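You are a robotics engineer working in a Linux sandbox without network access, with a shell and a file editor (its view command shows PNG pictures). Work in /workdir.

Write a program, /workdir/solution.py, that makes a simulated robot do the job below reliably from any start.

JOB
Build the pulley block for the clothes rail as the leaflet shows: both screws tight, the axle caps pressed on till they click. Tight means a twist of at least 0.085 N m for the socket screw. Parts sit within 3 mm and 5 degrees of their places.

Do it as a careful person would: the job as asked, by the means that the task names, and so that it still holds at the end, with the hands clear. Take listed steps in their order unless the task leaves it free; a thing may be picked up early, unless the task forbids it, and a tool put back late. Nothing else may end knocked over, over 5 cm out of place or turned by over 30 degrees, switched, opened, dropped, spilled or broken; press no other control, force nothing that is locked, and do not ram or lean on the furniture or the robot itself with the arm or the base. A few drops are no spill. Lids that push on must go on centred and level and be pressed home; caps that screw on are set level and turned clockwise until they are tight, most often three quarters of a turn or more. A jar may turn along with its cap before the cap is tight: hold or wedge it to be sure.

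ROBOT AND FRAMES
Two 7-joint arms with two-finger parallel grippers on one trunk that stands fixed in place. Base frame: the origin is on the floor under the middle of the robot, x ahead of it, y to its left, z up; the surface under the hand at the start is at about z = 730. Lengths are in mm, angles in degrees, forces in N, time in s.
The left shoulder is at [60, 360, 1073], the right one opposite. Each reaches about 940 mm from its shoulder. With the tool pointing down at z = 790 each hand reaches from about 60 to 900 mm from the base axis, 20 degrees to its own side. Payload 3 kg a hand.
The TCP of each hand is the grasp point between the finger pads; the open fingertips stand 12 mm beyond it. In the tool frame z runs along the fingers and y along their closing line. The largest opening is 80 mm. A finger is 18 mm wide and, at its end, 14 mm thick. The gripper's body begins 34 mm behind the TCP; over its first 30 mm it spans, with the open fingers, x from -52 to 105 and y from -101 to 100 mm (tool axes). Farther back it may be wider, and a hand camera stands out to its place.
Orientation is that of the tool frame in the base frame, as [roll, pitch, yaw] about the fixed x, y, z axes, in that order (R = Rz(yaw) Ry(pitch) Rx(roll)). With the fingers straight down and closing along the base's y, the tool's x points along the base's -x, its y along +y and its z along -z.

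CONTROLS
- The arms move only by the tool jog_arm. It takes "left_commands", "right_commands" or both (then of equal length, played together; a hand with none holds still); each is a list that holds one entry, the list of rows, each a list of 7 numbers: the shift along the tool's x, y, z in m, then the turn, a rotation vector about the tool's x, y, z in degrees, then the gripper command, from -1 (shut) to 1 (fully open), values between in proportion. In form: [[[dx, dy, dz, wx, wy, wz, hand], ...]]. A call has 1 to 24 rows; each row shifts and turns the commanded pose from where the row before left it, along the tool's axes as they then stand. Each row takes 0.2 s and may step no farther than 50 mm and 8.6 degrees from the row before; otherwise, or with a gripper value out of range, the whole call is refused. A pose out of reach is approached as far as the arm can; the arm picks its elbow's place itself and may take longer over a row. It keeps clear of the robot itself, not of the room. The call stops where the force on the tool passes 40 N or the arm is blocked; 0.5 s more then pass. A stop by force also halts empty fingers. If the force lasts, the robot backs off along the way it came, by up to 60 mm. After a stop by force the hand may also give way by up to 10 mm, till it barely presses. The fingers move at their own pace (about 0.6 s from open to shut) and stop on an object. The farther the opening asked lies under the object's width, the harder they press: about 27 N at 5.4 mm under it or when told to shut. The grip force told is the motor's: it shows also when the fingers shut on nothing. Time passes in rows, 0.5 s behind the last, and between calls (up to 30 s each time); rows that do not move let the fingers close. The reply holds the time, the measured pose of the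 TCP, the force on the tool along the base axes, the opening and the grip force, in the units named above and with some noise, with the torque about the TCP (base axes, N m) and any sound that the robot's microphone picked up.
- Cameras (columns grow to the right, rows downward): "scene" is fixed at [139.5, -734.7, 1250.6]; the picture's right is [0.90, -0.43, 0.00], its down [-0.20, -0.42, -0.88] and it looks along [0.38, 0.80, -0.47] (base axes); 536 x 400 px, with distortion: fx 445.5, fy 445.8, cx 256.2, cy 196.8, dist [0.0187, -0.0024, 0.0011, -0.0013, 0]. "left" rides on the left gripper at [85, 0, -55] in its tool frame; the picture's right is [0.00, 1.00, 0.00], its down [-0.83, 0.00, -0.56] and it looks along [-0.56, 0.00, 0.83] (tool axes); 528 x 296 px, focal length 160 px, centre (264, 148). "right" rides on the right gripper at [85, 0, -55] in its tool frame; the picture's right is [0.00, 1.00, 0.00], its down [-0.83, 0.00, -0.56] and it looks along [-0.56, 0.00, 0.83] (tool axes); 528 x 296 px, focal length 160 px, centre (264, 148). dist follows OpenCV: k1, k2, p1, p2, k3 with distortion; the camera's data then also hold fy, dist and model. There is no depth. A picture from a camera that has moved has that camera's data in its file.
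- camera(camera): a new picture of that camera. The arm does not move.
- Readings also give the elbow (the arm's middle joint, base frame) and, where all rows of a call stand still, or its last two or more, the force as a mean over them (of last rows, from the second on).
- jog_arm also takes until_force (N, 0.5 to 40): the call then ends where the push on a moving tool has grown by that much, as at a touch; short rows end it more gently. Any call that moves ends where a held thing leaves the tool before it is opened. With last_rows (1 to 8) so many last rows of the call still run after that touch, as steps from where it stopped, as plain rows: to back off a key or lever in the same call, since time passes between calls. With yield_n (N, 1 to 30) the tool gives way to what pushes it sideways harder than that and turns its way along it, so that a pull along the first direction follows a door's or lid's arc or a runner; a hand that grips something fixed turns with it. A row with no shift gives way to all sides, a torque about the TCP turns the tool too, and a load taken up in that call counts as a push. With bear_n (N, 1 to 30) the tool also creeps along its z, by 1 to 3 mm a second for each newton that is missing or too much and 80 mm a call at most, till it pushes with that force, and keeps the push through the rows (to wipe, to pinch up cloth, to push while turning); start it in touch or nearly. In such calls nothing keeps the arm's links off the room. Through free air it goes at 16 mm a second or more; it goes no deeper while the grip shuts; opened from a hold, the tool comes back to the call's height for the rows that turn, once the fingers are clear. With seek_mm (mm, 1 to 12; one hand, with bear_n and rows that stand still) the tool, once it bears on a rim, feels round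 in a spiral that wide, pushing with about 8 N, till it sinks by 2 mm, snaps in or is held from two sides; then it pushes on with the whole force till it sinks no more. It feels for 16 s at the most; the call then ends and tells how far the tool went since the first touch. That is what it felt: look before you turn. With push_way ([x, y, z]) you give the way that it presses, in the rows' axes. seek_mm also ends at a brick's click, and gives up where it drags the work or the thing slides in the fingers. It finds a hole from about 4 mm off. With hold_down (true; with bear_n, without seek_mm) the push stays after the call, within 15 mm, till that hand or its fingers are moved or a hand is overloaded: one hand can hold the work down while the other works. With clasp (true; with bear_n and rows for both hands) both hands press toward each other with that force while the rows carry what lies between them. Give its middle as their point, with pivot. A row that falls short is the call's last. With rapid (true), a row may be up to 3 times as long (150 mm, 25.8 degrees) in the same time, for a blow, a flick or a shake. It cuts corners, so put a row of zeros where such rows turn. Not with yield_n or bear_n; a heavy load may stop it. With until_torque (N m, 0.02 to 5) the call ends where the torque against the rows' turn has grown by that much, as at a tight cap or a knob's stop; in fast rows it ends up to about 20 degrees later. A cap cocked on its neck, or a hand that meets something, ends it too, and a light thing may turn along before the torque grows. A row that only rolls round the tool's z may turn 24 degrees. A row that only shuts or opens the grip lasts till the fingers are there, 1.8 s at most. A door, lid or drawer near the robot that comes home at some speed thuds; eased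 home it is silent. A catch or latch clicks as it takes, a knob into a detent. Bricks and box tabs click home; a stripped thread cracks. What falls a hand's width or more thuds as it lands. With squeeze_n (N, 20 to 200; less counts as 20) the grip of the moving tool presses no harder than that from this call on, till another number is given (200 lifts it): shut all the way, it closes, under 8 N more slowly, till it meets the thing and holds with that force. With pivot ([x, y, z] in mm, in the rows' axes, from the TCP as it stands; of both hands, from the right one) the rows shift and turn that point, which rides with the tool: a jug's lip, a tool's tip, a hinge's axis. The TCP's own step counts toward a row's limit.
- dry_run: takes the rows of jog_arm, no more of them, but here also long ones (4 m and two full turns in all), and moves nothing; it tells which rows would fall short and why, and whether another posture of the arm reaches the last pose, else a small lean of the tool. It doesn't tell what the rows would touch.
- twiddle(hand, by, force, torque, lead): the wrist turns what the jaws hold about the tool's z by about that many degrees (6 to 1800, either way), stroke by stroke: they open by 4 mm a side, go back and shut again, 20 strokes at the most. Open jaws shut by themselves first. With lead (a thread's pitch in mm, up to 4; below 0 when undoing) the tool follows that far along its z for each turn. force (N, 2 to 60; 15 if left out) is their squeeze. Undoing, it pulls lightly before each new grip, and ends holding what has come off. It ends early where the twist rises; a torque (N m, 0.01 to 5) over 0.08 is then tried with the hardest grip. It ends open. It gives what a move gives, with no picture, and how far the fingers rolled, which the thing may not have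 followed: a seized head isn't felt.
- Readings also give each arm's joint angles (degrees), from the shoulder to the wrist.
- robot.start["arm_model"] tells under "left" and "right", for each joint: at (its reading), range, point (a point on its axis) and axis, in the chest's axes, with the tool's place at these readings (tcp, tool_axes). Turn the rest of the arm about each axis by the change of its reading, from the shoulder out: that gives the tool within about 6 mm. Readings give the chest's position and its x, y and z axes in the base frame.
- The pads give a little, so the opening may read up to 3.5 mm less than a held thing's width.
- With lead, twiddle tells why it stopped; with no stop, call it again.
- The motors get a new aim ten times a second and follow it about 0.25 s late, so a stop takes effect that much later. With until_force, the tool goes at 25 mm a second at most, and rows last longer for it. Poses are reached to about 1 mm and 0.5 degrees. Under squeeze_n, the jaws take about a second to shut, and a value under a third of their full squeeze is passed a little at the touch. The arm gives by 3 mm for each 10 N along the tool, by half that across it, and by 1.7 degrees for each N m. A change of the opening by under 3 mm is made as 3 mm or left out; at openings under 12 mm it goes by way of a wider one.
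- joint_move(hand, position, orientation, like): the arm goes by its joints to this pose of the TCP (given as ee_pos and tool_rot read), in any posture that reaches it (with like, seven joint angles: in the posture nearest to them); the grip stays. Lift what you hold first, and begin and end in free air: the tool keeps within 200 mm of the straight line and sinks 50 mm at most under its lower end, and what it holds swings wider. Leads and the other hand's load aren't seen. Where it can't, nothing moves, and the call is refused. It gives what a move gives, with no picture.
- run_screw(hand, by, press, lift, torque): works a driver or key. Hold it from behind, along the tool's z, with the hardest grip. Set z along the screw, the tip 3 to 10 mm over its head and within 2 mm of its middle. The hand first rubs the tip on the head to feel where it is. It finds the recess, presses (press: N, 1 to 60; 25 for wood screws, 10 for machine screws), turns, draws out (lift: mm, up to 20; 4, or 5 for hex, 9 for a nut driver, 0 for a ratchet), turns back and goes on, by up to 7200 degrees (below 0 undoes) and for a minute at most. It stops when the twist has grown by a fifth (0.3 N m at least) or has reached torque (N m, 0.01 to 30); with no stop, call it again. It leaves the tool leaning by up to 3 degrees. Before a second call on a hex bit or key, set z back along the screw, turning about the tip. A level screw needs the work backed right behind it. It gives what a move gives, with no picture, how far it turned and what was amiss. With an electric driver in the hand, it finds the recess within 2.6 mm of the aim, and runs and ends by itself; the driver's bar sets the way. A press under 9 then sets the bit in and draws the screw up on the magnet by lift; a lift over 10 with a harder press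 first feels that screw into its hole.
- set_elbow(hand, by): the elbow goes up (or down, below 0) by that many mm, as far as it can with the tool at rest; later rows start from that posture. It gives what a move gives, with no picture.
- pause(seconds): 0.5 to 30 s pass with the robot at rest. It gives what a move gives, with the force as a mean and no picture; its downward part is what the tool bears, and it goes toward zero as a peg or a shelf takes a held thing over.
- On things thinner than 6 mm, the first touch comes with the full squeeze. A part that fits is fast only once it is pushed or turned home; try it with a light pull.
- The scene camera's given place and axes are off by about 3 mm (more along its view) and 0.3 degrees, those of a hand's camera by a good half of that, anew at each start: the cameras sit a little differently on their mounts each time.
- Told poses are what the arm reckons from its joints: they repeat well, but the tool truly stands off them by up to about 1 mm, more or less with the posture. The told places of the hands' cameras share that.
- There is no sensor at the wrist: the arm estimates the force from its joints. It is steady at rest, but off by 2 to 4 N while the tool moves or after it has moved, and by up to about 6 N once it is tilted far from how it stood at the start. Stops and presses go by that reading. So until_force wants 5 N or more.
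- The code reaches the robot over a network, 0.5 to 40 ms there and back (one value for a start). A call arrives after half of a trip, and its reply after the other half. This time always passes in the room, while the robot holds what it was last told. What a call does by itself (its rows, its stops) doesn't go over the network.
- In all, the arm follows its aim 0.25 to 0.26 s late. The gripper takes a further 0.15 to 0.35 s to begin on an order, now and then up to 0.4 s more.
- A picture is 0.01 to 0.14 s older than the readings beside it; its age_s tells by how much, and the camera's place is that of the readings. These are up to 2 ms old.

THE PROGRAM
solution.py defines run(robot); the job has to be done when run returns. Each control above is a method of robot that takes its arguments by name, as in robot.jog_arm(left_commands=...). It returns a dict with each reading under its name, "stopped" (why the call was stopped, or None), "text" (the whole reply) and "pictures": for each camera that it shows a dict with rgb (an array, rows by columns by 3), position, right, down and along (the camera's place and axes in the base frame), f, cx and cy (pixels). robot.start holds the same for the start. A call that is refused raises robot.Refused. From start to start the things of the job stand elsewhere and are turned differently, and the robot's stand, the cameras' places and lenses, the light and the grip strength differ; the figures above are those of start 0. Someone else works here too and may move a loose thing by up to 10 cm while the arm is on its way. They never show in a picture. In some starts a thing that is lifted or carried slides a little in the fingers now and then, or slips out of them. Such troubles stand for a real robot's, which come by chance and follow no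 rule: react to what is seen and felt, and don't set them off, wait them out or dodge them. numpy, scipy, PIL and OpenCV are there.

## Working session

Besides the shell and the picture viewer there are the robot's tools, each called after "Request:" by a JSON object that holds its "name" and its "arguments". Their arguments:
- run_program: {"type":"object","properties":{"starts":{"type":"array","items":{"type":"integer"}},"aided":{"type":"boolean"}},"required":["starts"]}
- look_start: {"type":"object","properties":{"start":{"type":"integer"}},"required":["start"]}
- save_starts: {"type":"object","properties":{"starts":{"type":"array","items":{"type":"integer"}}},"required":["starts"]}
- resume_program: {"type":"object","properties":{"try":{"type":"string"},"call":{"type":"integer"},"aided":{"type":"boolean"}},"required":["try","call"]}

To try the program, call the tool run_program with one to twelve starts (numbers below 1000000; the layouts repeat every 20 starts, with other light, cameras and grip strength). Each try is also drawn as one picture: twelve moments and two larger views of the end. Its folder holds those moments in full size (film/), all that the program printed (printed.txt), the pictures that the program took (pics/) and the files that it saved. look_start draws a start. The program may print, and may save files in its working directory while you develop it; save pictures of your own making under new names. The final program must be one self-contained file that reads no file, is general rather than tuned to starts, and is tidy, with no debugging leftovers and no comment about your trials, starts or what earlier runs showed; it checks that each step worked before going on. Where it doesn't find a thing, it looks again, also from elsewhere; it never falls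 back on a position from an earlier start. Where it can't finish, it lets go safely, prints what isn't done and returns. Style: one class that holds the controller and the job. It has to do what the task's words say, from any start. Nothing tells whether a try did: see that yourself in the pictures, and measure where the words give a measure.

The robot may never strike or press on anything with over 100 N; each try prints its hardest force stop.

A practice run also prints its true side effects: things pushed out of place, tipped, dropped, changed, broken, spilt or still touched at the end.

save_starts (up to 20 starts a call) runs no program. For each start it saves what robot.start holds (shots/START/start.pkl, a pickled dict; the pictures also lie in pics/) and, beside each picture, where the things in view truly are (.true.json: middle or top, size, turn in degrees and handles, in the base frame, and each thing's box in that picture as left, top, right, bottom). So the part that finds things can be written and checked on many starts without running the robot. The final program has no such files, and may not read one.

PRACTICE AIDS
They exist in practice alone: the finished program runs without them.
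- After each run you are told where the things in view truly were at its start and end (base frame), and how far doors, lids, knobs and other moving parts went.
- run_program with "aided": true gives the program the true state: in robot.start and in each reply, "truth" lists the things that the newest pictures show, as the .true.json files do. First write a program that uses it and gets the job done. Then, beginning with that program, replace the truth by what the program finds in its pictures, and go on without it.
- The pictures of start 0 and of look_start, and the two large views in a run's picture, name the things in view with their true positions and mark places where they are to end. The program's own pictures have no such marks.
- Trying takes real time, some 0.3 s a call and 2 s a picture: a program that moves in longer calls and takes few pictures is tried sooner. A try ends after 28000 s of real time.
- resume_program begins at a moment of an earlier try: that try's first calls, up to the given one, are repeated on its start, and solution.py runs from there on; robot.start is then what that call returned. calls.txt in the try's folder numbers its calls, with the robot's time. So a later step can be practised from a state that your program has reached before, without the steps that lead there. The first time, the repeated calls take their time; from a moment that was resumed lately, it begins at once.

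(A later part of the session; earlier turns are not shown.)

Request:
{"name": "run_program", "arguments": {"starts": [264,265,266,267,268,269,270,271,272,273,274,275], "aided": true}}

```text
start 264: the program ran to its end; ended at 1524 s after 856 calls; force stops 0; side effects: none; picture: runs/034_start264/film.png
truly, at the start (base frame, mm): upper cheek middle [673.0, -99.0, 758.0], turned -90.0 degrees; axle middle [495.0, 65.0, 769.0], turned -90.0 degrees; flanged bush middle [424.0, 128.0, 751.0], turned 23.0 degrees; large sheave middle [598.0, 224.0, 737.0], turned -99.0 degrees; axle middle [550.0, 65.0, 769.0], turned -90.0 degrees; flanged bush middle [372.0, -65.0, 751.0], turned 38.0 degrees; small sheave middle [660.0, 33.0, 749.0], turned -130.0 degrees; hanging eye middle [452.0, -94.0, 753.0], turned 34.0 degrees; spacer middle [539.0, 213.0, 740.0], turned 0.0 degrees; axle cap middle [426.0, -318.0, 748.0], turned -143.0 degrees; socket screw middle [545.0, -265.0, 769.0], turned -90.0 degrees; axle cap middle [431.0, -236.0, 748.0], turned 12.0 degrees; socket screw middle [595.0, -265.0, 769.0], turned -90.0 degrees; hex screwdriver middle [640.0, -355.0, 815.0], turned -90.0 degrees; lower cheek middle [575.0, -99.0, 748.0], turned -90.0 degrees; pulley board middle [545.0, -100.0, 760.0], turned -90.0 degrees
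truly, at the end (base frame, mm): upper cheek middle [576.0, -99.0, 778.0], turned -91.0 degrees; axle middle [415.0, -241.0, 747.0], turned 3.0 degrees; large sheave middle [576.0, -76.0, 763.0], turned -77.0 degrees; small sheave middle [576.0, -127.0, 763.0], turned -129.0 degrees; hanging eye middle [576.0, -15.0, 761.0], turned -90.0 degrees; spacer middle [575.0, -166.0, 761.0], turned -175.0 degrees; axle cap middle [576.0, -76.0, 791.0], turned -19.0 degrees; socket screw middle [576.0, -167.0, 767.0], turned 88.0 degrees; axle cap middle [476.0, -121.0, 748.0], turned 101.0 degrees; hex screwdriver middle [640.0, -355.0, 815.0], turned -90.0 degrees
drill the axle slipped from the fingers
Trying to fit the axle: the axle slipped from the fingers
Trying to cap an axle: the cap does not click on this end of the axle
Trying to cap an axle: the cap does not click on this end of the axle
Trying to cap an axle: the hand finds no room at the axle
Trying to cap an axle: the hand finds no room at the axle
Trying to cap an axle: the hand finds no room at the axle
Trying to cap an axle: the hand finds no room at the axle
Trying to cap an axle: the hand finds no room at the axle
Trying to cap an axle: the axle is no longer where it was
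Not done: cap an axle

start 265: the program ran to its end; ended at 1723 s after 1001 calls; force stops 0; side effects: none; picture: runs/034_start265/film.png
truly, at the start (base frame, mm): upper cheek middle [723.0, 51.0, 758.0], turned -90.0 degrees; axle middle [545.0, 215.0, 769.0], turned -90.0 degrees; flanged bush middle [441.0, 158.0, 751.0], turned -95.0 degrees; large sheave middle [697.0, 346.0, 747.0], turned 101.0 degrees; axle middle [600.0, 215.0, 769.0], turned -90.0 degrees; flanged bush middle [501.0, 369.0, 739.0], turned 2.0 degrees; small sheave middle [738.0, 181.0, 749.0], turned -108.0 degrees; hanging eye middle [607.0, -209.0, 753.0], turned 155.0 degrees; spacer middle [453.0, 286.0, 753.0], turned 47.0 degrees; axle cap middle [489.0, -233.0, 748.0], turned -86.0 degrees; socket screw middle [595.0, -115.0, 769.0], turned -90.0 degrees; axle cap middle [433.0, -18.0, 748.0], turned 48.0 degrees; socket screw middle [645.0, -115.0, 769.0], turned -90.0 degrees; hex screwdriver middle [690.0, -205.0, 815.0], turned -90.0 degrees; pulley board middle [595.0, 50.0, 760.0], turned -90.0 degrees; lower cheek middle [625.0, 51.0, 748.0], turned -90.0 degrees
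truly, at the end (base frame, mm): upper cheek middle [626.0, 51.0, 778.0], turned -90.0 degrees; axle middle [625.0, 24.0, 769.0], turned -87.0 degrees; large sheave middle [625.0, 74.0, 763.0], turned 30.0 degrees; small sheave middle [625.0, 25.0, 763.0], turned -60.0 degrees; hanging eye middle [626.0, 135.0, 761.0], turned -91.0 degrees; axle cap middle [625.0, 74.0, 791.0], turned 104.0 degrees; socket screw middle [625.0, -16.0, 767.0], turned 102.0 degrees; axle cap middle [625.0, 24.0, 791.0], turned -85.0 degrees; socket screw middle [626.0, 120.0, 767.0], turned 102.0 degrees
Trying to drill rack: the axle is no longer where it was
Trying to cap an axle: the cap does not click on this end of the axle
Trying to cap an axle: the axle is no longer where it was
Trying to cap an axle: the fingers closed to 0 mm on the axle
Trying to cap an axle: the left hand did not get through
Trying to cap an axle: the axle is no longer where it was
Trying to cap an axle: the axle is no longer where it was
Trying to cap an axle: the cap does not click on this end of the axle
Trying to cap an axle: the right hand did not get through
The pulley block is built.

start 266: the program ran to its end; ended at 927 s after 546 calls; force stops 0; side effects: none; picture: runs/034_start266/film.png
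truly, at the start (base frame, mm): upper cheek middle [623.0, 1.0, 758.0], turned -90.0 degrees; axle middle [445.0, 165.0, 769.0], turned -90.0 degrees; flanged bush middle [451.0, 84.0, 751.0], turned -167.0 degrees; large sheave middle [576.0, 271.0, 749.0], turned 47.0 degrees; axle middle [500.0, 165.0, 769.0], turned -90.0 degrees; flanged bush middle [462.0, 263.0, 751.0], turned -100.0 degrees; small sheave middle [666.0, 297.0, 747.0], turned 106.0 degrees; hanging eye middle [372.0, 62.0, 753.0], turned 139.0 degrees; spacer middle [332.0, -218.0, 753.0], turned 157.0 degrees; axle cap middle [400.0, -217.0, 748.0], turned 50.0 degrees; socket screw middle [495.0, -165.0, 769.0], turned -90.0 degrees; axle cap middle [352.0, -65.0, 748.0], turned -16.0 degrees; socket screw middle [545.0, -165.0, 769.0], turned -90.0 degrees; hex screwdriver middle [590.0, -255.0, 815.0], turned -90.0 degrees; pulley leaflet middle [818.0, -15.0, 863.0], turned -94.0 degrees; lower cheek middle [525.0, 1.0, 748.0], turned -90.0 degrees
truly, at the end (base frame, mm): upper cheek middle [623.0, 1.0, 758.0], turned -90.0 degrees; flanged bush middle [451.0, 84.0, 751.0], turned -167.0 degrees; large sheave middle [576.0, 271.0, 749.0], turned 47.0 degrees; axle middle [500.0, 165.0, 769.0], turned 13.0 degrees; flanged bush middle [462.0, 263.0, 751.0], turned -100.0 degrees; small sheave middle [666.0, 297.0, 747.0], turned 105.0 degrees; hanging eye middle [372.0, 62.0, 753.0], turned 139.0 degrees; spacer middle [332.0, -218.0, 753.0], turned 157.0 degrees; axle cap middle [400.0, -217.0, 748.0], turned 50.0 degrees; socket screw middle [495.0, -165.0, 769.0], turned -90.0 degrees; axle cap middle [352.0, -65.0, 748.0], turned -16.0 degrees; socket screw middle [545.0,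 -165.0, 769.0], turned -90.0 degrees; hex screwdriver middle [590.0, -255.0, 815.0], turned -90.0 degrees
Trying to drill rack: it found no way there; nothing moved
Trying to drill rack: it found no way there; nothing moved
Trying to drill rack: the left hand did not get through
Trying to drill rack: the axle is no longer where it was
Trying to drill rack: the hand finds no room at the axle
Trying to drill rack: the axle is no longer where it was
Trying to drill rack: the hand finds no room at the axle
Trying to fit the axle: the hand finds no room at the axle
Trying to fit the axle: the hand finds no room at the axle
Trying to fit the axle: the hand finds no room at the axle
Trying to fit the axle: the fingers closed to 0 mm on the axle
Trying to fit the axle: the hand finds no room at the axle
Trying to fit the axle: the hand finds no room at the axle
Trying to fit the axle: the hand finds no room at the axle
Not done: fit the axle; fit the axle; fit the flanged bush; fit the flanged bush; fit the large sheave; fit the small sheave; fit the hanging eye; fit the spacer; fit the upper cheek; insert a screw; insert a screw; run a screw in; run a screw in; tighten a screw; tighten a screw; put the screwdriver back; cap an axle; cap an axle

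start 267: the program ran to its end; ended at 1502 s after 895 calls; force stops 0; side effects: none; picture: runs/034_start267/film.png
truly, at the start (base frame, mm): upper cheek middle [623.0, -49.0, 758.0], turned -90.0 degrees; axle middle [445.0, 115.0, 769.0], turned -90.0 degrees; flanged bush middle [358.0, 173.0, 751.0], turned 95.0 degrees; large sheave middle [587.0, 283.0, 737.0], turned 52.0 degrees; axle middle [500.0, 115.0, 769.0], turned -90.0 degrees; flanged bush middle [349.0, 93.0, 751.0], turned 91.0 degrees; small sheave middle [552.0, 115.0, 749.0], turned 18.0 degrees; hanging eye middle [387.0, 274.0, 741.0], turned 53.0 degrees; spacer middle [537.0, -282.0, 753.0], turned -38.0 degrees; axle cap middle [458.0, -120.0, 748.0], turned -139.0 degrees; socket screw middle [495.0, -215.0, 769.0], turned -90.0 degrees; axle cap middle [410.0, -155.0, 748.0], turned 44.0 degrees; socket screw middle [545.0, -215.0, 769.0], turned -90.0 degrees; hex screwdriver middle [590.0, -305.0, 815.0], turned -90.0 degrees; lower cheek middle [525.0, -49.0, 748.0], turned -90.0 degrees; pulley board middle [495.0, -50.0, 760.0], turned -90.0 degrees
truly, at the end (base frame, mm): upper cheek middle [525.0, -47.0, 778.0], turned -91.0 degrees; axle middle [525.0, -24.0, 777.0], turned 105.0 degrees; large sheave middle [525.0, -23.0, 763.0], turned 51.0 degrees; hanging eye middle [526.0, 37.0, 761.0], turned -91.0 degrees; axle cap middle [425.0, -29.0, 748.0], turned -38.0 degrees; axle cap middle [410.0, -155.0, 748.0], turned 44.0 degrees; socket screw middle [526.0, 21.0, 767.0], turned 102.0 degrees; hex screwdriver middle [590.0, -305.0, 815.0], turned -90.0 degrees
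Trying to drill rack: the axle does not go into its seat
Trying to fit the hanging eye: the fingers closed to 0 mm on the hanging eye
Trying to cap an axle: the cap does not click on this end of the axle
Trying to cap an axle: the axle is not in its seat
Trying to cap an axle: the axle is not in its seat
Trying to cap an axle: the hand finds no room at the axle
Trying to cap an axle: the hand met something on its way down
Trying to cap an axle: the hand finds no room at the axle
Trying to cap an axle: the hand finds no room at the axle
Not done: cap an axle; cap an axle

start 268: the program ran to its end; ended at 905 s after 520 calls; force stops 0; side effects: none; picture: runs/034_start268/film.png
truly, at the start (base frame, mm): upper cheek middle [623.0, 1.0, 758.0], turned -90.0 degrees; axle middle [445.0, 165.0, 769.0], turned -90.0 degrees; flanged bush middle [504.0, 330.0, 739.0], turned -61.0 degrees; large sheave middle [561.0, 166.0, 749.0], turned 93.0 degrees; axle middle [500.0, 165.0, 769.0], turned -90.0 degrees; flanged bush middle [532.0, 287.0, 751.0], turned 174.0 degrees; small sheave middle [672.0, 279.0, 749.0], turned 75.0 degrees; hanging eye middle [414.0, -226.0, 753.0], turned 85.0 degrees; spacer middle [364.0, -263.0, 753.0], turned -33.0 degrees; axle cap middle [343.0, -91.0, 748.0], turned -169.0 degrees; socket screw middle [495.0, -165.0, 769.0], turned -90.0 degrees; axle cap middle [462.0, -97.0, 748.0], turned -3.0 degrees; socket screw middle [545.0, -165.0, 769.0], turned -90.0 degrees; hex screwdriver middle [590.0, -255.0, 815.0], turned -90.0 degrees; lower cheek middle [525.0, 1.0, 748.0], turned -90.0 degrees; pulley board middle [495.0, 0.0, 760.0], turned -90.0 degrees
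truly, at the end (base frame, mm): upper cheek middle [525.0, 2.0, 778.0], turned -91.0 degrees; axle middle [525.0, -25.0, 769.0], turned 22.0 degrees; large sheave middle [526.0, 25.0, 763.0], turned 63.0 degrees; axle middle [424.0, 230.0, 747.0], turned 4.0 degrees; small sheave middle [524.0, -25.0, 763.0], turned 12.0 degrees; hanging eye middle [527.0, 86.0, 761.0], turned -91.0 degrees; spacer middle [524.0, -65.0, 761.0], turned -34.0 degrees; axle cap middle [343.0, -91.0, 748.0], turned -169.0 degrees; axle cap middle [426.0, 20.0, 748.0], turned 103.0 degrees; socket screw middle [526.0, 71.0, 767.0], turned 77.0 degrees; hex screwdriver middle [590.0, -255.0, 815.0], turned -90.0 degrees
Trying to fit the flanged bush: the flanged bush slipped from the fingers
Trying to cap an axle: the cap does not click on this end of the axle
Trying to cap an axle: the axle is no longer where it was
Trying to cap an axle: the axle slipped from the fingers
Trying to cap an axle: it found no way there; nothing moved
Trying to cap an axle: it found no way there; nothing moved
Trying to cap an axle: it found no way there; nothing moved
Trying to cap an axle: the left hand did not get through
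Not done: cap an axle; cap an axle

start 269: the program ran to its end; ended at 1209 s after 644 calls; force stops 0; side effects: none; picture: runs/034_start269/film.png
truly, at the start (base frame, mm): upper cheek middle [673.0, -99.0, 758.0], turned -90.0 degrees; axle middle [495.0, 65.0, 769.0], turned -90.0 degrees; flanged bush middle [405.0, 24.0, 751.0], turned -113.0 degrees; large sheave middle [637.0, 220.0, 737.0], turned -78.0 degrees; axle middle [550.0, 65.0, 769.0], turned -90.0 degrees; flanged bush middle [485.0, 24.0, 751.0], turned -46.0 degrees; small sheave middle [667.0, 145.0, 749.0], turned -3.0 degrees; hanging eye middle [484.0, -275.0, 753.0], turned 38.0 degrees; spacer middle [412.0, -311.0, 753.0], turned 46.0 degrees; axle cap middle [451.0, -426.0, 736.0], turned 18.0 degrees; socket screw middle [545.0, -265.0, 769.0], turned -90.0 degrees; axle cap middle [380.0, -142.0, 748.0], turned -10.0 degrees; socket screw middle [595.0, -265.0, 769.0], turned -90.0 degrees; hex screwdriver middle [640.0, -355.0, 815.0], turned -90.0 degrees; lower cheek middle [575.0, -99.0, 748.0], turned -90.0 degrees; pulley board middle [545.0, -100.0, 760.0], turned -90.0 degrees
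truly, at the end (base frame, mm): upper cheek middle [673.0, -99.0, 758.0], turned -90.0 degrees; axle middle [419.0, -59.0, 747.0], turned -154.0 degrees; flanged bush middle [405.0, 24.0, 751.0], turned -113.0 degrees; large sheave middle [637.0, 220.0, 737.0], turned -78.0 degrees; axle middle [388.0, -104.0, 747.0], turned -135.0 degrees; flanged bush middle [485.0, 24.0, 751.0], turned -46.0 degrees; small sheave middle [667.0, 145.0, 749.0], turned -3.0 degrees; hanging eye middle [484.0, -275.0, 753.0], turned 38.0 degrees; spacer middle [412.0, -311.0, 753.0], turned 46.0 degrees; axle cap middle [451.0, -426.0, 736.0], turned 18.0 degrees; socket screw middle [545.0, -265.0, 769.0], turned -90.0 degrees; axle cap middle [380.0, -142.0, 748.0], turned -10.0 degrees; hex screwdriver middle [640.0, -355.0, 815.0], turned -90.0 degrees
Trying to drill rack: the axle is no longer where it was
Trying to drill rack: the axle is no longer where it was
Trying to drill rack: the hand finds no room at the axle
Trying to drill rack: the hand finds no room at the axle
Trying to drill rack: the right hand did not get through
Trying to drill rack: the axle is no longer where it was
Trying to drill rack: the hand finds no room at the axle
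Trying to fit the axle: the axle is no longer where it was
Trying to fit the axle: the axle is no longer where it was
Trying to fit the axle: the fingers closed to 0 mm on the axle
Trying to fit the axle: the hand finds no room at the axle
Trying to fit the axle: the right hand did not get through
Trying to fit the axle: the axle is no longer where it was
Trying to fit the axle: the hand finds no room at the axle
Not done: fit the axle; fit the flanged bush; fit the flanged bush; fit the large sheave; fit the small sheave; fit the hanging eye; fit the spacer; fit the upper cheek; insert a screw; insert a screw; run a screw in; run a screw in; tighten a screw; tighten a screw; put the screwdriver back; cap an axle; cap an axle

start 270: the program ran to its end; ended at 1219 s after 699 calls; force stops 0; side effects: none; picture: runs/034_start270/film.png
truly, at the start (base frame, mm): upper cheek middle [723.0, -99.0, 758.0], turned -90.0 degrees; axle middle [545.0, 65.0, 769.0], turned -90.0 degrees; flanged bush middle [484.0, 70.0, 751.0], turned 48.0 degrees; large sheave middle [736.0, 140.0, 749.0], turned 104.0 degrees; axle middle [600.0, 65.0, 769.0], turned -90.0 degrees; flanged bush middle [484.0, 183.0, 751.0], turned -170.0 degrees; small sheave middle [650.0, 238.0, 737.0], turned 59.0 degrees; hanging eye middle [575.0, -223.0, 753.0], turned 14.0 degrees; spacer middle [538.0, -105.0, 753.0], turned 152.0 degrees; axle cap middle [556.0, -279.0, 748.0], turned 111.0 degrees; socket screw middle [595.0, -265.0, 769.0], turned -90.0 degrees; axle cap middle [618.0, -450.0, 736.0], turned -1.0 degrees; socket screw middle [645.0, -265.0, 769.0], turned -90.0 degrees; hex screwdriver middle [690.0, -355.0, 815.0], turned -90.0 degrees; pulley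 board middle [595.0, -100.0, 760.0], turned -90.0 degrees; lower cheek middle [625.0, -99.0, 748.0], turned -90.0 degrees
truly, at the end (base frame, mm): upper cheek middle [626.0, -99.0, 778.0], turned -90.0 degrees; large sheave middle [626.0, -76.0, 763.0], turned 58.0 degrees; axle middle [487.0, -259.0, 747.0], turned -167.0 degrees; small sheave middle [626.0, -126.0, 763.0], turned 48.0 degrees; hanging eye middle [626.0, -15.0, 761.0], turned -90.0 degrees; spacer middle [626.0, -166.0, 761.0], turned -130.0 degrees; axle cap middle [626.0, -76.0, 791.0], turned 126.0 degrees; axle cap middle [526.0, -201.0, 748.0], turned -128.0 degrees; hex screwdriver middle [690.0, -355.0, 815.0], turned -90.0 degrees
drill the axle is no longer where it was
Trying to fit the small sheave: the small sheave slipped from the fingers
Trying to fit the spacer: the spacer slipped from the fingers
Trying to cap an axle: the axle slipped from the fingers
Trying to cap an axle: the axle slipped from the fingers
Trying to cap an axle: the hand finds no room at the axle
Trying to cap an axle: the right hand did not get through
Trying to cap an axle: the right hand did not get through
Trying to cap an axle: the left hand did not get through
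Trying to cap an axle: the hand finds no room at the axle
Not done: cap an axle

start 271: the program ran to its end; ended at 1161 s after 628 calls; force stops 0; side effects: none; picture: runs/034_start271/film.png
truly, at the start (base frame, mm): upper cheek middle [673.0, 1.0, 758.0], turned -90.0 degrees; axle middle [495.0, 165.0, 769.0], turned -90.0 degrees; flanged bush middle [390.0, 37.0, 751.0], turned -90.0 degrees; large sheave middle [641.0, 311.0, 744.0], turned -142.0 degrees; axle middle [550.0, 165.0, 769.0], turned -90.0 degrees; flanged bush middle [402.0, 160.0, 751.0], turned -24.0 degrees; small sheave middle [686.0, 226.0, 749.0], turned 158.0 degrees; hanging eye middle [497.0, -45.0, 753.0], turned -40.0 degrees; spacer middle [438.0, -273.0, 753.0], turned 135.0 degrees; axle cap middle [522.0, 45.0, 748.0], turned 129.0 degrees; socket screw middle [545.0, -165.0, 769.0], turned -90.0 degrees; axle cap middle [455.0, -137.0, 748.0], turned -125.0 degrees; socket screw middle [595.0, -165.0, 769.0], turned -90.0 degrees; hex screwdriver middle [640.0, -255.0, 815.0], turned -90.0 degrees; lower cheek middle [575.0, 1.0, 748.0], turned -90.0 degrees; pulley board middle [545.0, 0.0, 760.0], turned -90.0 degrees
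truly, at the end (base frame, mm): upper cheek middle [673.0, 1.0, 758.0], turned -90.0 degrees; axle middle [575.0, 24.0, 769.0], turned -89.0 degrees; flanged bush middle [390.0, 37.0, 751.0], turned -90.0 degrees; large sheave middle [641.0, 311.0, 744.0], turned -142.0 degrees; axle middle [420.0, -18.0, 747.0], turned 144.0 degrees; flanged bush middle [402.0, 160.0, 751.0], turned -24.0 degrees; small sheave middle [686.0, 226.0, 749.0], turned 158.0 degrees; hanging eye middle [497.0, -45.0, 753.0], turned -40.0 degrees; spacer middle [438.0, -273.0, 753.0], turned 135.0 degrees; axle cap middle [522.0, 45.0, 748.0], turned 129.0 degrees; socket screw middle [545.0, -165.0, 769.0], turned -90.0 degrees; axle cap middle [455.0, -137.0, 748.0], turned -125.0 degrees; socket screw middle [595.0, -165.0, 769.0], turned -90.0 degrees; hex screwdriver middle [640.0, -255.0, 815.0], turned -90.0 degrees
Trying to drill rack: the axle slipped from the fingers
Trying to drill rack: the axle is no longer where it was
Trying to drill rack: the hand finds no room at the axle
Trying to drill rack: the right hand did not get through
Trying to drill rack: the axle is no longer where it was
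Trying to drill rack: the hand finds no room at the axle
Trying to drill rack: the hand finds no room at the axle
drill the axle is no longer where it was
Trying to fit the axle: the hand finds no room at the axle
Trying to fit the axle: the axle is no longer where it was
Trying to fit the axle: the axle is no longer where it was
Trying to fit the axle: the fingers closed to 0 mm on the axle
Trying to fit the axle: the axle is no longer where it was
Trying to fit the axle: the hand finds no room at the axle
Trying to fit the axle: the right hand did not get through
Not done: fit the axle; fit the flanged bush; fit the flanged bush; fit the large sheave; fit the small sheave; fit the hanging eye; fit the spacer; fit the upper cheek; insert a screw; insert a screw; run a screw in; run a screw in; tighten a screw; tighten a screw; put the screwdriver back; cap an axle; cap an axle

start 272: the program ran to its end; ended at 1940 s after 1123 calls; force stops 0; side effects: none; picture: runs/034_start272/film.png
truly, at the start (base frame, mm): upper cheek middle [623.0, -49.0, 758.0], turned -90.0 degrees; axle middle [445.0, 115.0, 769.0], turned -90.0 degrees; flanged bush middle [473.0, 252.0, 744.0], turned -38.0 degrees; large sheave middle [618.0, 82.0, 749.0], turned 177.0 degrees; axle middle [500.0, 115.0, 769.0], turned -90.0 degrees; flanged bush middle [368.0, -16.0, 751.0], turned -177.0 degrees; small sheave middle [607.0, 283.0, 737.0], turned -176.0 degrees; hanging eye middle [396.0, -173.0, 753.0], turned 113.0 degrees; spacer middle [322.0, -126.0, 753.0], turned -73.0 degrees; axle cap middle [355.0, -312.0, 748.0], turned 87.0 degrees; socket screw middle [495.0, -215.0, 769.0], turned -90.0 degrees; axle cap middle [370.0, -233.0, 748.0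], turned 170.0 degrees; socket screw middle [545.0, -215.0, 769.0], turned -90.0 degrees; hex screwdriver middle [590.0, -305.0, 815.0], turned -90.0 degrees; lower cheek middle [525.0, -49.0, 748.0], turned -90.0 degrees; pulley board middle [495.0, -50.0, 760.0], turned -90.0 degrees
truly, at the end (base frame, mm): upper cheek middle [525.0, -48.0, 778.0], turned -90.0 degrees; large sheave middle [525.0, -25.0, 763.0], turned 161.0 degrees; axle middle [525.0, -76.0, 769.0], turned 62.0 degrees; spacer middle [524.0, -116.0, 761.0], turned -75.0 degrees; axle cap middle [525.0, -75.0, 791.0], turned 156.0 degrees; socket screw middle [524.0, -116.0, 767.0], turned 106.0 degrees; axle cap middle [525.0, -25.0, 791.0], turned -88.0 degrees; socket screw middle [525.0, 20.0, 767.0], turned 103.0 degrees; hex screwdriver middle [590.0, -305.0, 815.0], turned -90.0 degrees
Trying to drill rack: the axle is no longer where it was
Trying to drill rack: the hand finds no room at the axle
Trying to drill rack: the fingers closed to 0 mm on the axle
Trying to drill rack: the fingers closed to 0 mm on the axle
Trying to fit the flanged bush: the flanged bush slipped from the fingers
Trying to cap an axle: the cap does not click on this end of the axle
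Trying to cap an axle: the hand finds no room at the axle
Trying to cap an axle: the hand finds no room at the axle
Trying to cap an axle: the fingers closed to 0 mm on the axle
Trying to cap an axle: the cap does not click on this end of the axle
The pulley block is built.

start 273: the program ran to its end; ended at 1402 s after 795 calls; force stops 0; side effects: none; picture: runs/034_start273/film.png
truly, at the start (base frame, mm): upper cheek middle [573.0, 51.0, 758.0], turned -90.0 degrees; axle middle [395.0, 215.0, 769.0], turned -90.0 degrees; flanged bush middle [382.0, 153.0, 751.0], turned 158.0 degrees; large sheave middle [593.0, 336.0, 749.0], turned 65.0 degrees; axle middle [450.0, 215.0, 769.0], turned -90.0 degrees; flanged bush middle [439.0, 329.0, 751.0], turned 38.0 degrees; small sheave middle [562.0, 212.0, 749.0], turned -105.0 degrees; hanging eye middle [330.0, 312.0, 753.0], turned -20.0 degrees; axle cap middle [457.0, -64.0, 748.0], turned -85.0 degrees; socket screw middle [445.0, -115.0, 769.0], turned -90.0 degrees; axle cap middle [491.0, -309.0, 736.0], turned 163.0 degrees; socket screw middle [495.0, -115.0, 769.0], turned -90.0 degrees; hex screwdriver middle [540.0, -205.0, 815.0], turned -90.0 degrees; lower cheek middle [475.0, 51.0, 748.0], turned -90.0 degrees; pulley board middle [445.0, 50.0, 760.0], turned -90.0 degrees; pulley leaflet middle [769.0, 102.0, 863.0], turned -94.0 degrees
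truly, at the end (base frame, mm): upper cheek middle [476.0, 51.0, 778.0], turned -90.0 degrees; large sheave middle [475.0, 74.0, 763.0], turned 37.0 degrees; axle middle [340.0, -128.0, 747.0], turned 25.0 degrees; small sheave middle [475.0, 24.0, 763.0], turned -102.0 degrees; hanging eye middle [476.0, 136.0, 761.0], turned -90.0 degrees; spacer middle [475.0, -16.0, 761.0], turned 150.0 degrees; axle cap middle [476.0, 75.0, 791.0], turned -70.0 degrees; axle cap middle [375.0, 29.0, 748.0], turned -87.0 degrees; socket screw middle [476.0, 121.0, 767.0], turned 104.0 degrees; hex screwdriver middle [540.0, -205.0, 815.0], turned -90.0 degrees
drill the axle is no longer where it was
Trying to cap an axle: the cap does not click on this end of the axle
Trying to cap an axle: the axle is no longer where it was
Trying to cap an axle: the hand finds no room at the axle
Trying to cap an axle: the fingers closed to 0 mm on the axle
Trying to cap an axle: the hand finds no room at the axle
Trying to cap an axle: the hand finds no room at the axle
Trying to cap an axle: the hand finds no room at the axle
Trying to take the hands away: the left hand did not get through
Not done: cap an axle

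start 274: the program ran to its end; ended at 1967 s after 1091 calls; force stops 0; side effects: none; picture: runs/034_start274/film.png
truly, at the start (base frame, mm): upper cheek middle [573.0, 1.0, 758.0], turned -90.0 degrees; axle middle [395.0, 165.0, 769.0], turned -90.0 degrees; flanged bush middle [366.0, 227.0, 751.0], turned -112.0 degrees; large sheave middle [554.0, 278.0, 749.0], turned -151.0 degrees; axle middle [450.0, 165.0, 769.0], turned -90.0 degrees; flanged bush middle [420.0, 118.0, 751.0], turned -33.0 degrees; small sheave middle [524.0, 162.0, 749.0], turned -175.0 degrees; hanging eye middle [335.0, 23.0, 753.0], turned -18.0 degrees; spacer middle [277.0, -87.0, 753.0], turned -175.0 degrees; axle cap middle [452.0, -338.0, 736.0], turned -138.0 degrees; socket screw middle [445.0, -165.0, 769.0], turned -90.0 degrees; axle cap middle [331.0, -204.0, 748.0], turned -107.0 degrees; socket screw middle [495.0, -165.0, 769.0], turned -90.0 degrees; hex screwdriver middle [540.0, -255.0, 815.0], turned -90.0 degrees; lower cheek middle [475.0, 1.0, 748.0], turned -90.0 degrees; pulley board middle [445.0, 0.0, 760.0], turned -90.0 degrees
truly, at the end (base frame, mm): upper cheek middle [572.0, 1.0, 758.0], turned -90.0 degrees; axle middle [475.0, 24.0, 769.0], turned -15.0 degrees; flanged bush middle [366.0, 227.0, 751.0], turned -112.0 degrees; large sheave middle [554.0, 278.0, 749.0], turned -151.0 degrees; axle middle [334.0, -61.0, 747.0], turned -118.0 degrees; flanged bush middle [420.0, 118.0, 751.0], turned -33.0 degrees; small sheave middle [524.0, 162.0, 749.0], turned -175.0 degrees; hanging eye middle [335.0, 23.0, 753.0], turned -18.0 degrees; spacer middle [277.0, -87.0, 753.0], turned -175.0 degrees; axle cap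 middle [452.0, -338.0, 736.0], turned -138.0 degrees; socket screw middle [445.0, -165.0, 769.0], turned -90.0 degrees; axle cap middle [331.0, -204.0, 748.0], turned -107.0 degrees; socket screw middle [495.0, -165.0, 769.0], turned -90.0 degrees; hex screwdriver middle [540.0, -255.0, 815.0], turned -90.0 degrees
Trying to drill rack: the axle is no longer where it was
Trying to drill rack: the axle is no longer where it was
Trying to drill rack: the axle is no longer where it was
Trying to drill rack: the hand finds no room at the axle
Trying to drill rack: the axle is no longer where it was
Trying to drill rack: the hand finds no room at the axle
Trying to drill rack: the hand finds no room at the axle
Trying to fit the axle: the fingers closed to 0 mm on the axle
Trying to fit the axle: the hand finds no room at the axle
Trying to fit the axle: the fingers closed to 0 mm on the axle
Trying to fit the axle: the axle is no longer where it was
Trying to fit the axle: the right hand did not get through
Trying to fit the axle: the axle is no longer where it was
Trying to fit the axle: the axle is no longer where it was
Not done: fit the axle; fit the flanged bush; fit the flanged bush; fit the large sheave; fit the small sheave; fit the hanging eye; fit the spacer; fit the upper cheek; insert a screw; insert a screw; run a screw in; run a screw in; tighten a screw; tighten a screw; put the screwdriver back; cap an axle; cap an axle

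start 275: the program ran to its end; ended at 1580 s after 873 calls; force stops 0; side effects: none; picture: runs/034_start275/film.png
truly, at the start (base frame, mm): upper cheek middle [573.0, -49.0, 758.0], turned -90.0 degrees; axle middle [395.0, 115.0, 769.0], turned -90.0 degrees; flanged bush middle [356.0, 161.0, 751.0], turned 21.0 degrees; large sheave middle [603.0, 211.0, 749.0], turned 167.0 degrees; axle middle [450.0, 115.0, 769.0], turned -90.0 degrees; flanged bush middle [302.0, 128.0, 751.0], turned 160.0 degrees; small sheave middle [512.0, 136.0, 749.0], turned -179.0 degrees; hanging eye middle [455.0, 282.0, 741.0], turned 59.0 degrees; spacer middle [397.0, 24.0, 753.0], turned 46.0 degrees; axle cap middle [350.0, -170.0, 748.0], turned 127.0 degrees; socket screw middle [445.0, -215.0, 769.0], turned -90.0 degrees; axle cap middle [355.0, -387.0, 736.0], turned -93.0 degrees; socket screw middle [495.0, -215.0, 769.0], turned -90.0 degrees; hex screwdriver middle [540.0, -305.0, 815.0], turned -90.0 degrees; lower cheek middle [475.0, -49.0, 748.0], turned -90.0 degrees; pulley board middle [445.0, -50.0, 760.0], turned -90.0 degrees
truly, at the end (base frame, mm): upper cheek middle [475.0, -50.0, 778.0], turned -91.0 degrees; large sheave middle [476.0, -27.0, 763.0], turned 108.0 degrees; axle middle [475.0, -76.0, 769.0], turned -102.0 degrees; spacer middle [475.0, -116.0, 761.0], turned 42.0 degrees; axle cap middle [476.0, -26.0, 791.0], turned 127.0 degrees; socket screw middle [474.0, -116.0, 767.0], turned 101.0 degrees; axle cap middle [395.0, -128.0, 748.0], turned 17.0 degrees; socket screw middle [476.0, 20.0, 767.0], turned 86.0 degrees; hex screwdriver middle [540.0, -305.0, 815.0], turned -90.0 degrees
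drill the axle is no longer where it was
Trying to fit the hanging eye: the hanging eye is not in its seat
Trying to fit the hanging eye: the hanging eye does not go into its seat
Trying to cap an axle: the hand finds no room at the axle
Trying to cap an axle: the left hand did not get through
Trying to cap an axle: the fingers closed to 0 mm on the axle
Trying to cap an axle: the fingers closed to 0 mm on the axle
Trying to cap an axle: the left hand did not get through
Trying to cap an axle: the left hand did not get through
Trying to cap an axle: the fingers closed to 0 mm on the axle
Trying to take the hands away: the left hand did not get through
Not done: cap an axle
```

```bash
cd /workdir; cat dev/lg.sh; for r in 269 271 274; do echo == $r; grep -v -E " pic |dry_run" runs/034_start$r/log.txt | sed -n '/SET_DOWN/,$p' | head -26 | sed -E 's/ F \[[^]]*\] Mz [-0-9.]+//' | cut -c1-210; done
```

```text
#!/bin/bash
# lg.sh RUN FROM TO
awk -v a=$2 -v b=$3 '$1>=a && $1<=b' /workdir/runs/$1/log.txt | grep -v -E "  pic |dry_run" | sed -e "s/[a-z]* joints allow[^]]*\]//; s/{'bear_n': 8}/B/; s/{'until_force': \([0-9]*\)}/U\1/; s/HELD truth-est/H/; s/truth-est/T/; s/  */ /g; s/jog //; s/stopped in row.*/STOP/; s/stops so far.*//; s/ Mz [-0-9.]* / /; s/array//g; s/ lean 0 / /; s/ [0-9.]*s$//; s/\[ /[/g" | cut -c1-${4:-170}
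== 269
  38   93.2 SET_DOWN left 
  39   94.3   jog l 1  [550.   64.  816.9] [-164.7  -40.1   -0.1] w 9.2 HELD truth-est [1.5 0.4 0.2] tilt 0 yaw -90 
  40   98.7   jog l 19  [ 462.6 -117.2  787.9] [-123.    50.1    0.2] w 9.2 HELD truth-est [-0.1  0.2  0.6] tilt 90 yaw -33 
  41  101.4   jog l 11 {'until_force': 6} [ 462.7 -117.2  756.7] [-123.    50.     0.2] w 9.2 HELD truth-est [-0.1  0.2  0.9] tilt 90 yaw -33 
  42  102.8   jog l 2  [ 462.7 -117.2  756.7] [-123.1   50.     0.2] w 19.1  
  42  102.8 FIT left axle (-25, 166, 769)
  42  102.8 FIND left axle
  43  103.7   jog l 2  [ 462.7 -117.4  788.9] [-123.1   50.     0.2] w 19.1  
  44  108.7   jog l 22  [ 329.5  449.6 1000.3] [-0.1 -0.2  0.2] w 19.1  
  45  112.5   jog r 16  [508.7 -99.9 809.1] [ 1.8 -0.   0.3] w 79.9  
  47  115.5   jog r 12  [481.1 -67.7 808.5] [77.2 -0.  -0.1] w 79.9  
  48  115.5     recognise 2 axle [469.5 -97.8 747.5] moved  lean 90 share 0.40 merit 1.8 [(90, 1.8), (90, 0.6), (90, 0.4)] truth-est [ 3.5 -3.2 -0.5] tilt 90 yaw -33 0.4s
  48  115.5     recognise 2 axle [508.4 274.1 734.8] moved  lean 90 share 0.27 merit -0.2 [(90, -0.3), (90, -0.3), (90, -0.3)] truth-est [ -13.4 -209.1   34.2] tilt 0 yaw -90 0.3s
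  48  115.5     recognise 2 axle [ 538.1 -201.3  758.2] moved  lean 52 share 0.15 merit -1.4 [(55, -1.4), (79, -1.5), (73, -1.8)] truth-est [-65.1 100.3 -11.2] tilt 90 yaw -33 1.3s
  48  115.5     recognise 2 axle [ 570.3 -367.5  746.9] moved  lean 90 share 0.09 merit -2.1 [(90, -2.5), (90, -2.6), (90, -2.8)] truth-est [-97.3 266.5   0.1] tilt 90 yaw -33 0.4s
  48  115.5     recognise 2 axle [370.1   4.4 750.2] moved  lean 41 share 0.27 merit -0.3 [(42, -0.4), (52, -0.5), (72, -0.9)] truth-est [124.9  60.6  18.8] tilt 0 yaw -90 0.9s
  48  115.5     recognise 2 axle [ 604.4 -378.9  741.6] moved  lean 74 share 0.35 merit 0.3 [(79, -0.8), (77, -0.8), (90, -1.6)] truth-est [-131.4  277.9    5.4] tilt 90 yaw -33 0.8s
  48  115.5     recognise 2 axle [572.4 -63.4 774.8] moved  lean 44 share 0.32 merit 0.2 [(90, 0.0), (42, -0.1), (40, -0.3)] truth-est [-99.4 -37.6 -27.8] tilt 90 yaw -33 0.9s
  49  121.6   jog r 1  [480.9 -68.  817.4] [77.1 -0.  -0.1] w 79.9  
  50  124.7   jog r 13  [ 615.1 -345.9  906. ] [73.2  0.1 -0.2] w 79.9  
  52  128.2   jog r 14  [ 571.8 -368.6  847.7] [163.1  -0.1   0. ] w 79.9  
  53  128.2     recognise 2 axle [ 607.  -386.2  751.2] moved  lean 73 share 0.25 merit -0.7 [(73, -0.8), (90, -1.1), (90, -1.5)] truth-est [-134.   285.2   -4.2] tilt 90 yaw -33 0.7s
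  53  128.2 SEARCH right 
  54  129.7   jog r 1  [ 571.6 -368.7  853.5] [163.   -0.1   0. ] w 79.9  
  55  134.9   jog r 23  [ 534.  -441.5  960.6] [-0.1  0.  -0. ] w 79.9  
  57  137.2   jog r 8  [ 644.8 -301.7  950.1] [-0.1  0.  -0. ] w 79.9  
== 271
  40   91.7 SET_DOWN left 
  41   92.6   jog l 1  [551.3 166.8 816.1] [-105.2  -40.1    0.1] w 9.1 HELD truth-est [-0.  -0.7 -0.2] tilt 1 yaw -90 
  42   96.3   jog l 16  [406.3 -35.9 789.1] [-122.2   40.    -0.2] w 9.1 HELD truth-est [-0.1 -0.7 -0.7] tilt 80 yaw -65 
  43   99.1   jog l 11 {'until_force': 6} [406.7 -35.9 757.4] [-122.2   40.    -0.2] w 9.1 HELD truth-est [-0.5 -0.7  0. ] tilt 80 yaw -65 
  44  100.2   jog l 2  [406.7 -35.8 757.4] [-122.2   40.    -0.2] w 19.2  
  44  100.2 FIT left axle (-25, 166, 769)
  44  100.2 FIND left axle
  45  101.3   jog l 2  [406.7 -35.7 789.1] [-122.2   39.9   -0.2] w 19.2  
  46  103.5   jog l 8  [398.3 -49.8 806.7] [-121.8    0.2    0.1] w 19.2  
  48  106.5   jog l 12  [440.  -45.2 806.8] [-46.8   0.1   0.1] w 19.2  
  49  106.5     recognise 2 axle [416.2 -19.6 747.1] moved  lean 90 share 0.42 merit 2.2 [(90, 1.7), (90, 1.4), (90, 1.4)] truth-est [ 1.8 -1.4 -0.1] tilt 90 yaw 148 0.4s
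  49  106.5 TAKE left axle  
  51  110.8   jog l 14  [428.2  -6.  789.4] [-130.5  -25.1    0.1] w 22.1  
  52  110.8     confirm 1 axle [416.2 -17.9 747.1] moved [0.  1.7 0. ] lean 90 share 0.41 merit 1.2  truth-est [ 1.8 -3.1 -0.1] tilt 90 yaw 148 0.0s
  52  110.8     confirm 3 axle [416.  -19.4 747.2] moved [-0.2  0.2  0.1] lean 90 share 0.41 merit 2.3  truth-est [ 2.  -1.6 -0.2] tilt 90 yaw 148 0.1s
  53  113.2   jog l 8 {'until_force': 7} [428.7  -5.5 758.4] [-130.4  -25.1    0.1] w 22.1  
  54  114.3   jog l 2  [428.7  -5.4 758.4] [-130.4  -25.1    0.1] w 8.6  
  54  114.3   ways 40 ('cost 54', array([-130.5,  -25. ,    0. ]), array([-105.,   65.,    0.]), 'lean 0')
  54  114.3 INSERT left 
  54  114.3 SIGHT left   
  55  115.5   jog l 2  [428.6  -5.5 794. ] [-130.4  -25.     0.1] w 0.0 HELD truth-est [  3.6   1.9 -35.7] tilt 90 yaw 144 stopped in row 2 (left hand): the held thing left the tool; the commanded pose is now t
  55  115.5 SNAG RuntimeError('the axle slipped from the fingers')
  55  115.5 FIT left axle (-25, 166, 769)
  55  115.5 FIND left axle
  56  117.5   jog l 7  [406.3 -53.5 803.5] [-106.9   -0.1    0.2] w 0.0  
  58  120.6   jog l 12  [381.9 -18.8 803.5] [-181.7   -0.     0.2] w 0.0  
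== 274
  38   88.7 SET_DOWN left 
  39   89.7   jog l 1  [451.  165.9 816.3] [-120.3  -39.9    0.2] w 8.9 HELD truth-est [0.6 0.2 0.6] tilt 0 yaw -90 
  40   93.4   jog l 16  [327.4 -58.2 788.8] [-115.5   39.9   -0. ] w 8.9 HELD truth-est [ 0.7 -0.4  0.8] tilt 80 yaw -42 
  41   95.9   jog l 10 {'until_force': 6} [327.5 -58.2 758.4] [-115.5   39.8   -0. ] w 8.9 HELD truth-est [ 0.6 -0.4  0.2] tilt 80 yaw -42 
  42   97.2   jog l 2  [327.5 -58.2 758.4] [-115.5   39.8   -0. ] w 18.9  
  42   97.2 FIT left axle (-25, 166, 769)
  42   97.2 FIND left axle
  43   98.1   jog l 2  [328.  -57.5 788.5] [-115.6   39.8   -0. ] w 18.9  
  44  102.6   jog l 20  [ 329.1  449.8 1001.9] [ 0.3 -0.1  0.3] w 18.9  
  45  106.9   jog r 17  [368.1 -30.5 806.3] [19.2  0.1 -0. ] w 79.9  
  47  109.9   jog r 12  [333.1  -6.5 807.3] [94.3  0.1  0.1] w 79.9  
  48  109.9     recognise 2 axle [334.3 -39.1 747.1] moved  lean 90 share 0.40 merit 1.7 [(90, 1.7), (90, 1.0), (90, 0.8)] truth-est [ 1.7 -2.9 -0.1] tilt 90 yaw -24 0.4s
  48  109.9     recognise 2 axle [484.3   9.1 775.1] moved  lean 48 share 0.35 merit 0.8 [(47, 0.5), (43, -0.4), (53, -0.5)] truth-est [-148.3  -51.1  -28.1] tilt 90 yaw -24 0.8s
  48  109.9     recognise 2 axle [658.8 -43.7 752.5] moved  lean 90 share 0.45 merit 1.2 [(90, 1.2), (90, 1.0), (79, 0.8)] truth-est [-322.8    1.7   -5.5] tilt 90 yaw -24 0.6s
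  48  109.9     recognise 2 axle [479.5  42.2 769.9] moved  lean 55 share 0.36 merit 0.8 [(75, 0.6), (57, 0.4), (56, 0.3)] truth-est [-84.5 122.8  -0.9] tilt 0 yaw -90 0.6s
  48  109.9     recognise 2 axle [592.9 -35.7 762.2] moved  lean 77 share 0.54 merit 1.4 [(75, 1.1), (79, 1.0), (90, 0.9)] truth-est [-256.9   -6.3  -15.2] tilt 90 yaw -24 0.5s
  48  109.9     recognise 2 axle [396.1  -8.4 762.3] moved  lean 38 share 0.15 merit -2.3 [(54, -2.3), (74, -2.7), (90, -2.7)] truth-est [-60.1 -33.6 -15.3] tilt 90 yaw -24 0.8s
  48  109.9     recognise 2 axle [ 619.3 -255.9  741. ] moved  lean 76 share 0.31 merit 0.1 [(75, -0.1), (71, -0.6), (72, -0.6)] truth-est [-283.3  213.9    6. ] tilt 90 yaw -24 0.5s
  49  116.9   jog r 10  [583.1  -2.5 815.5] [106.3  -0.2  -0.1] w 79.9  
  51  120.3   jog r 14  [626.7 -25.8 815.9] [16.3  0.2  0. ] w 79.9  
  52  120.3     recognise 2 axle [588.  -26.9 758.7] moved  lean 49 share 0.34 merit 0.5 [(50, 0.3), (55, 0.3), (54, -1.1)] truth-est [-252.   -15.1  -11.7] tilt 90 yaw -24 1.6s
  52  120.3 SEARCH right 
  53  122.8   jog r 1  [626.5 -25.8 827.8] [16.3  0.2  0. ] w 79.9  
  54  126.3   jog r 15  [ 435.8 -340.9  960.2] [ 0.  -0.3 -0. ] w 79.9  
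  56  128.5   jog r 8  [ 545.9 -199.8  949.8] [ 0.  -0.2 -0. ] w 79.9  
  58  130.9   jog r 9  [ 345.7 -170.3  949.7] [ 0.  -0.2 -0. ] w 79.9  
```

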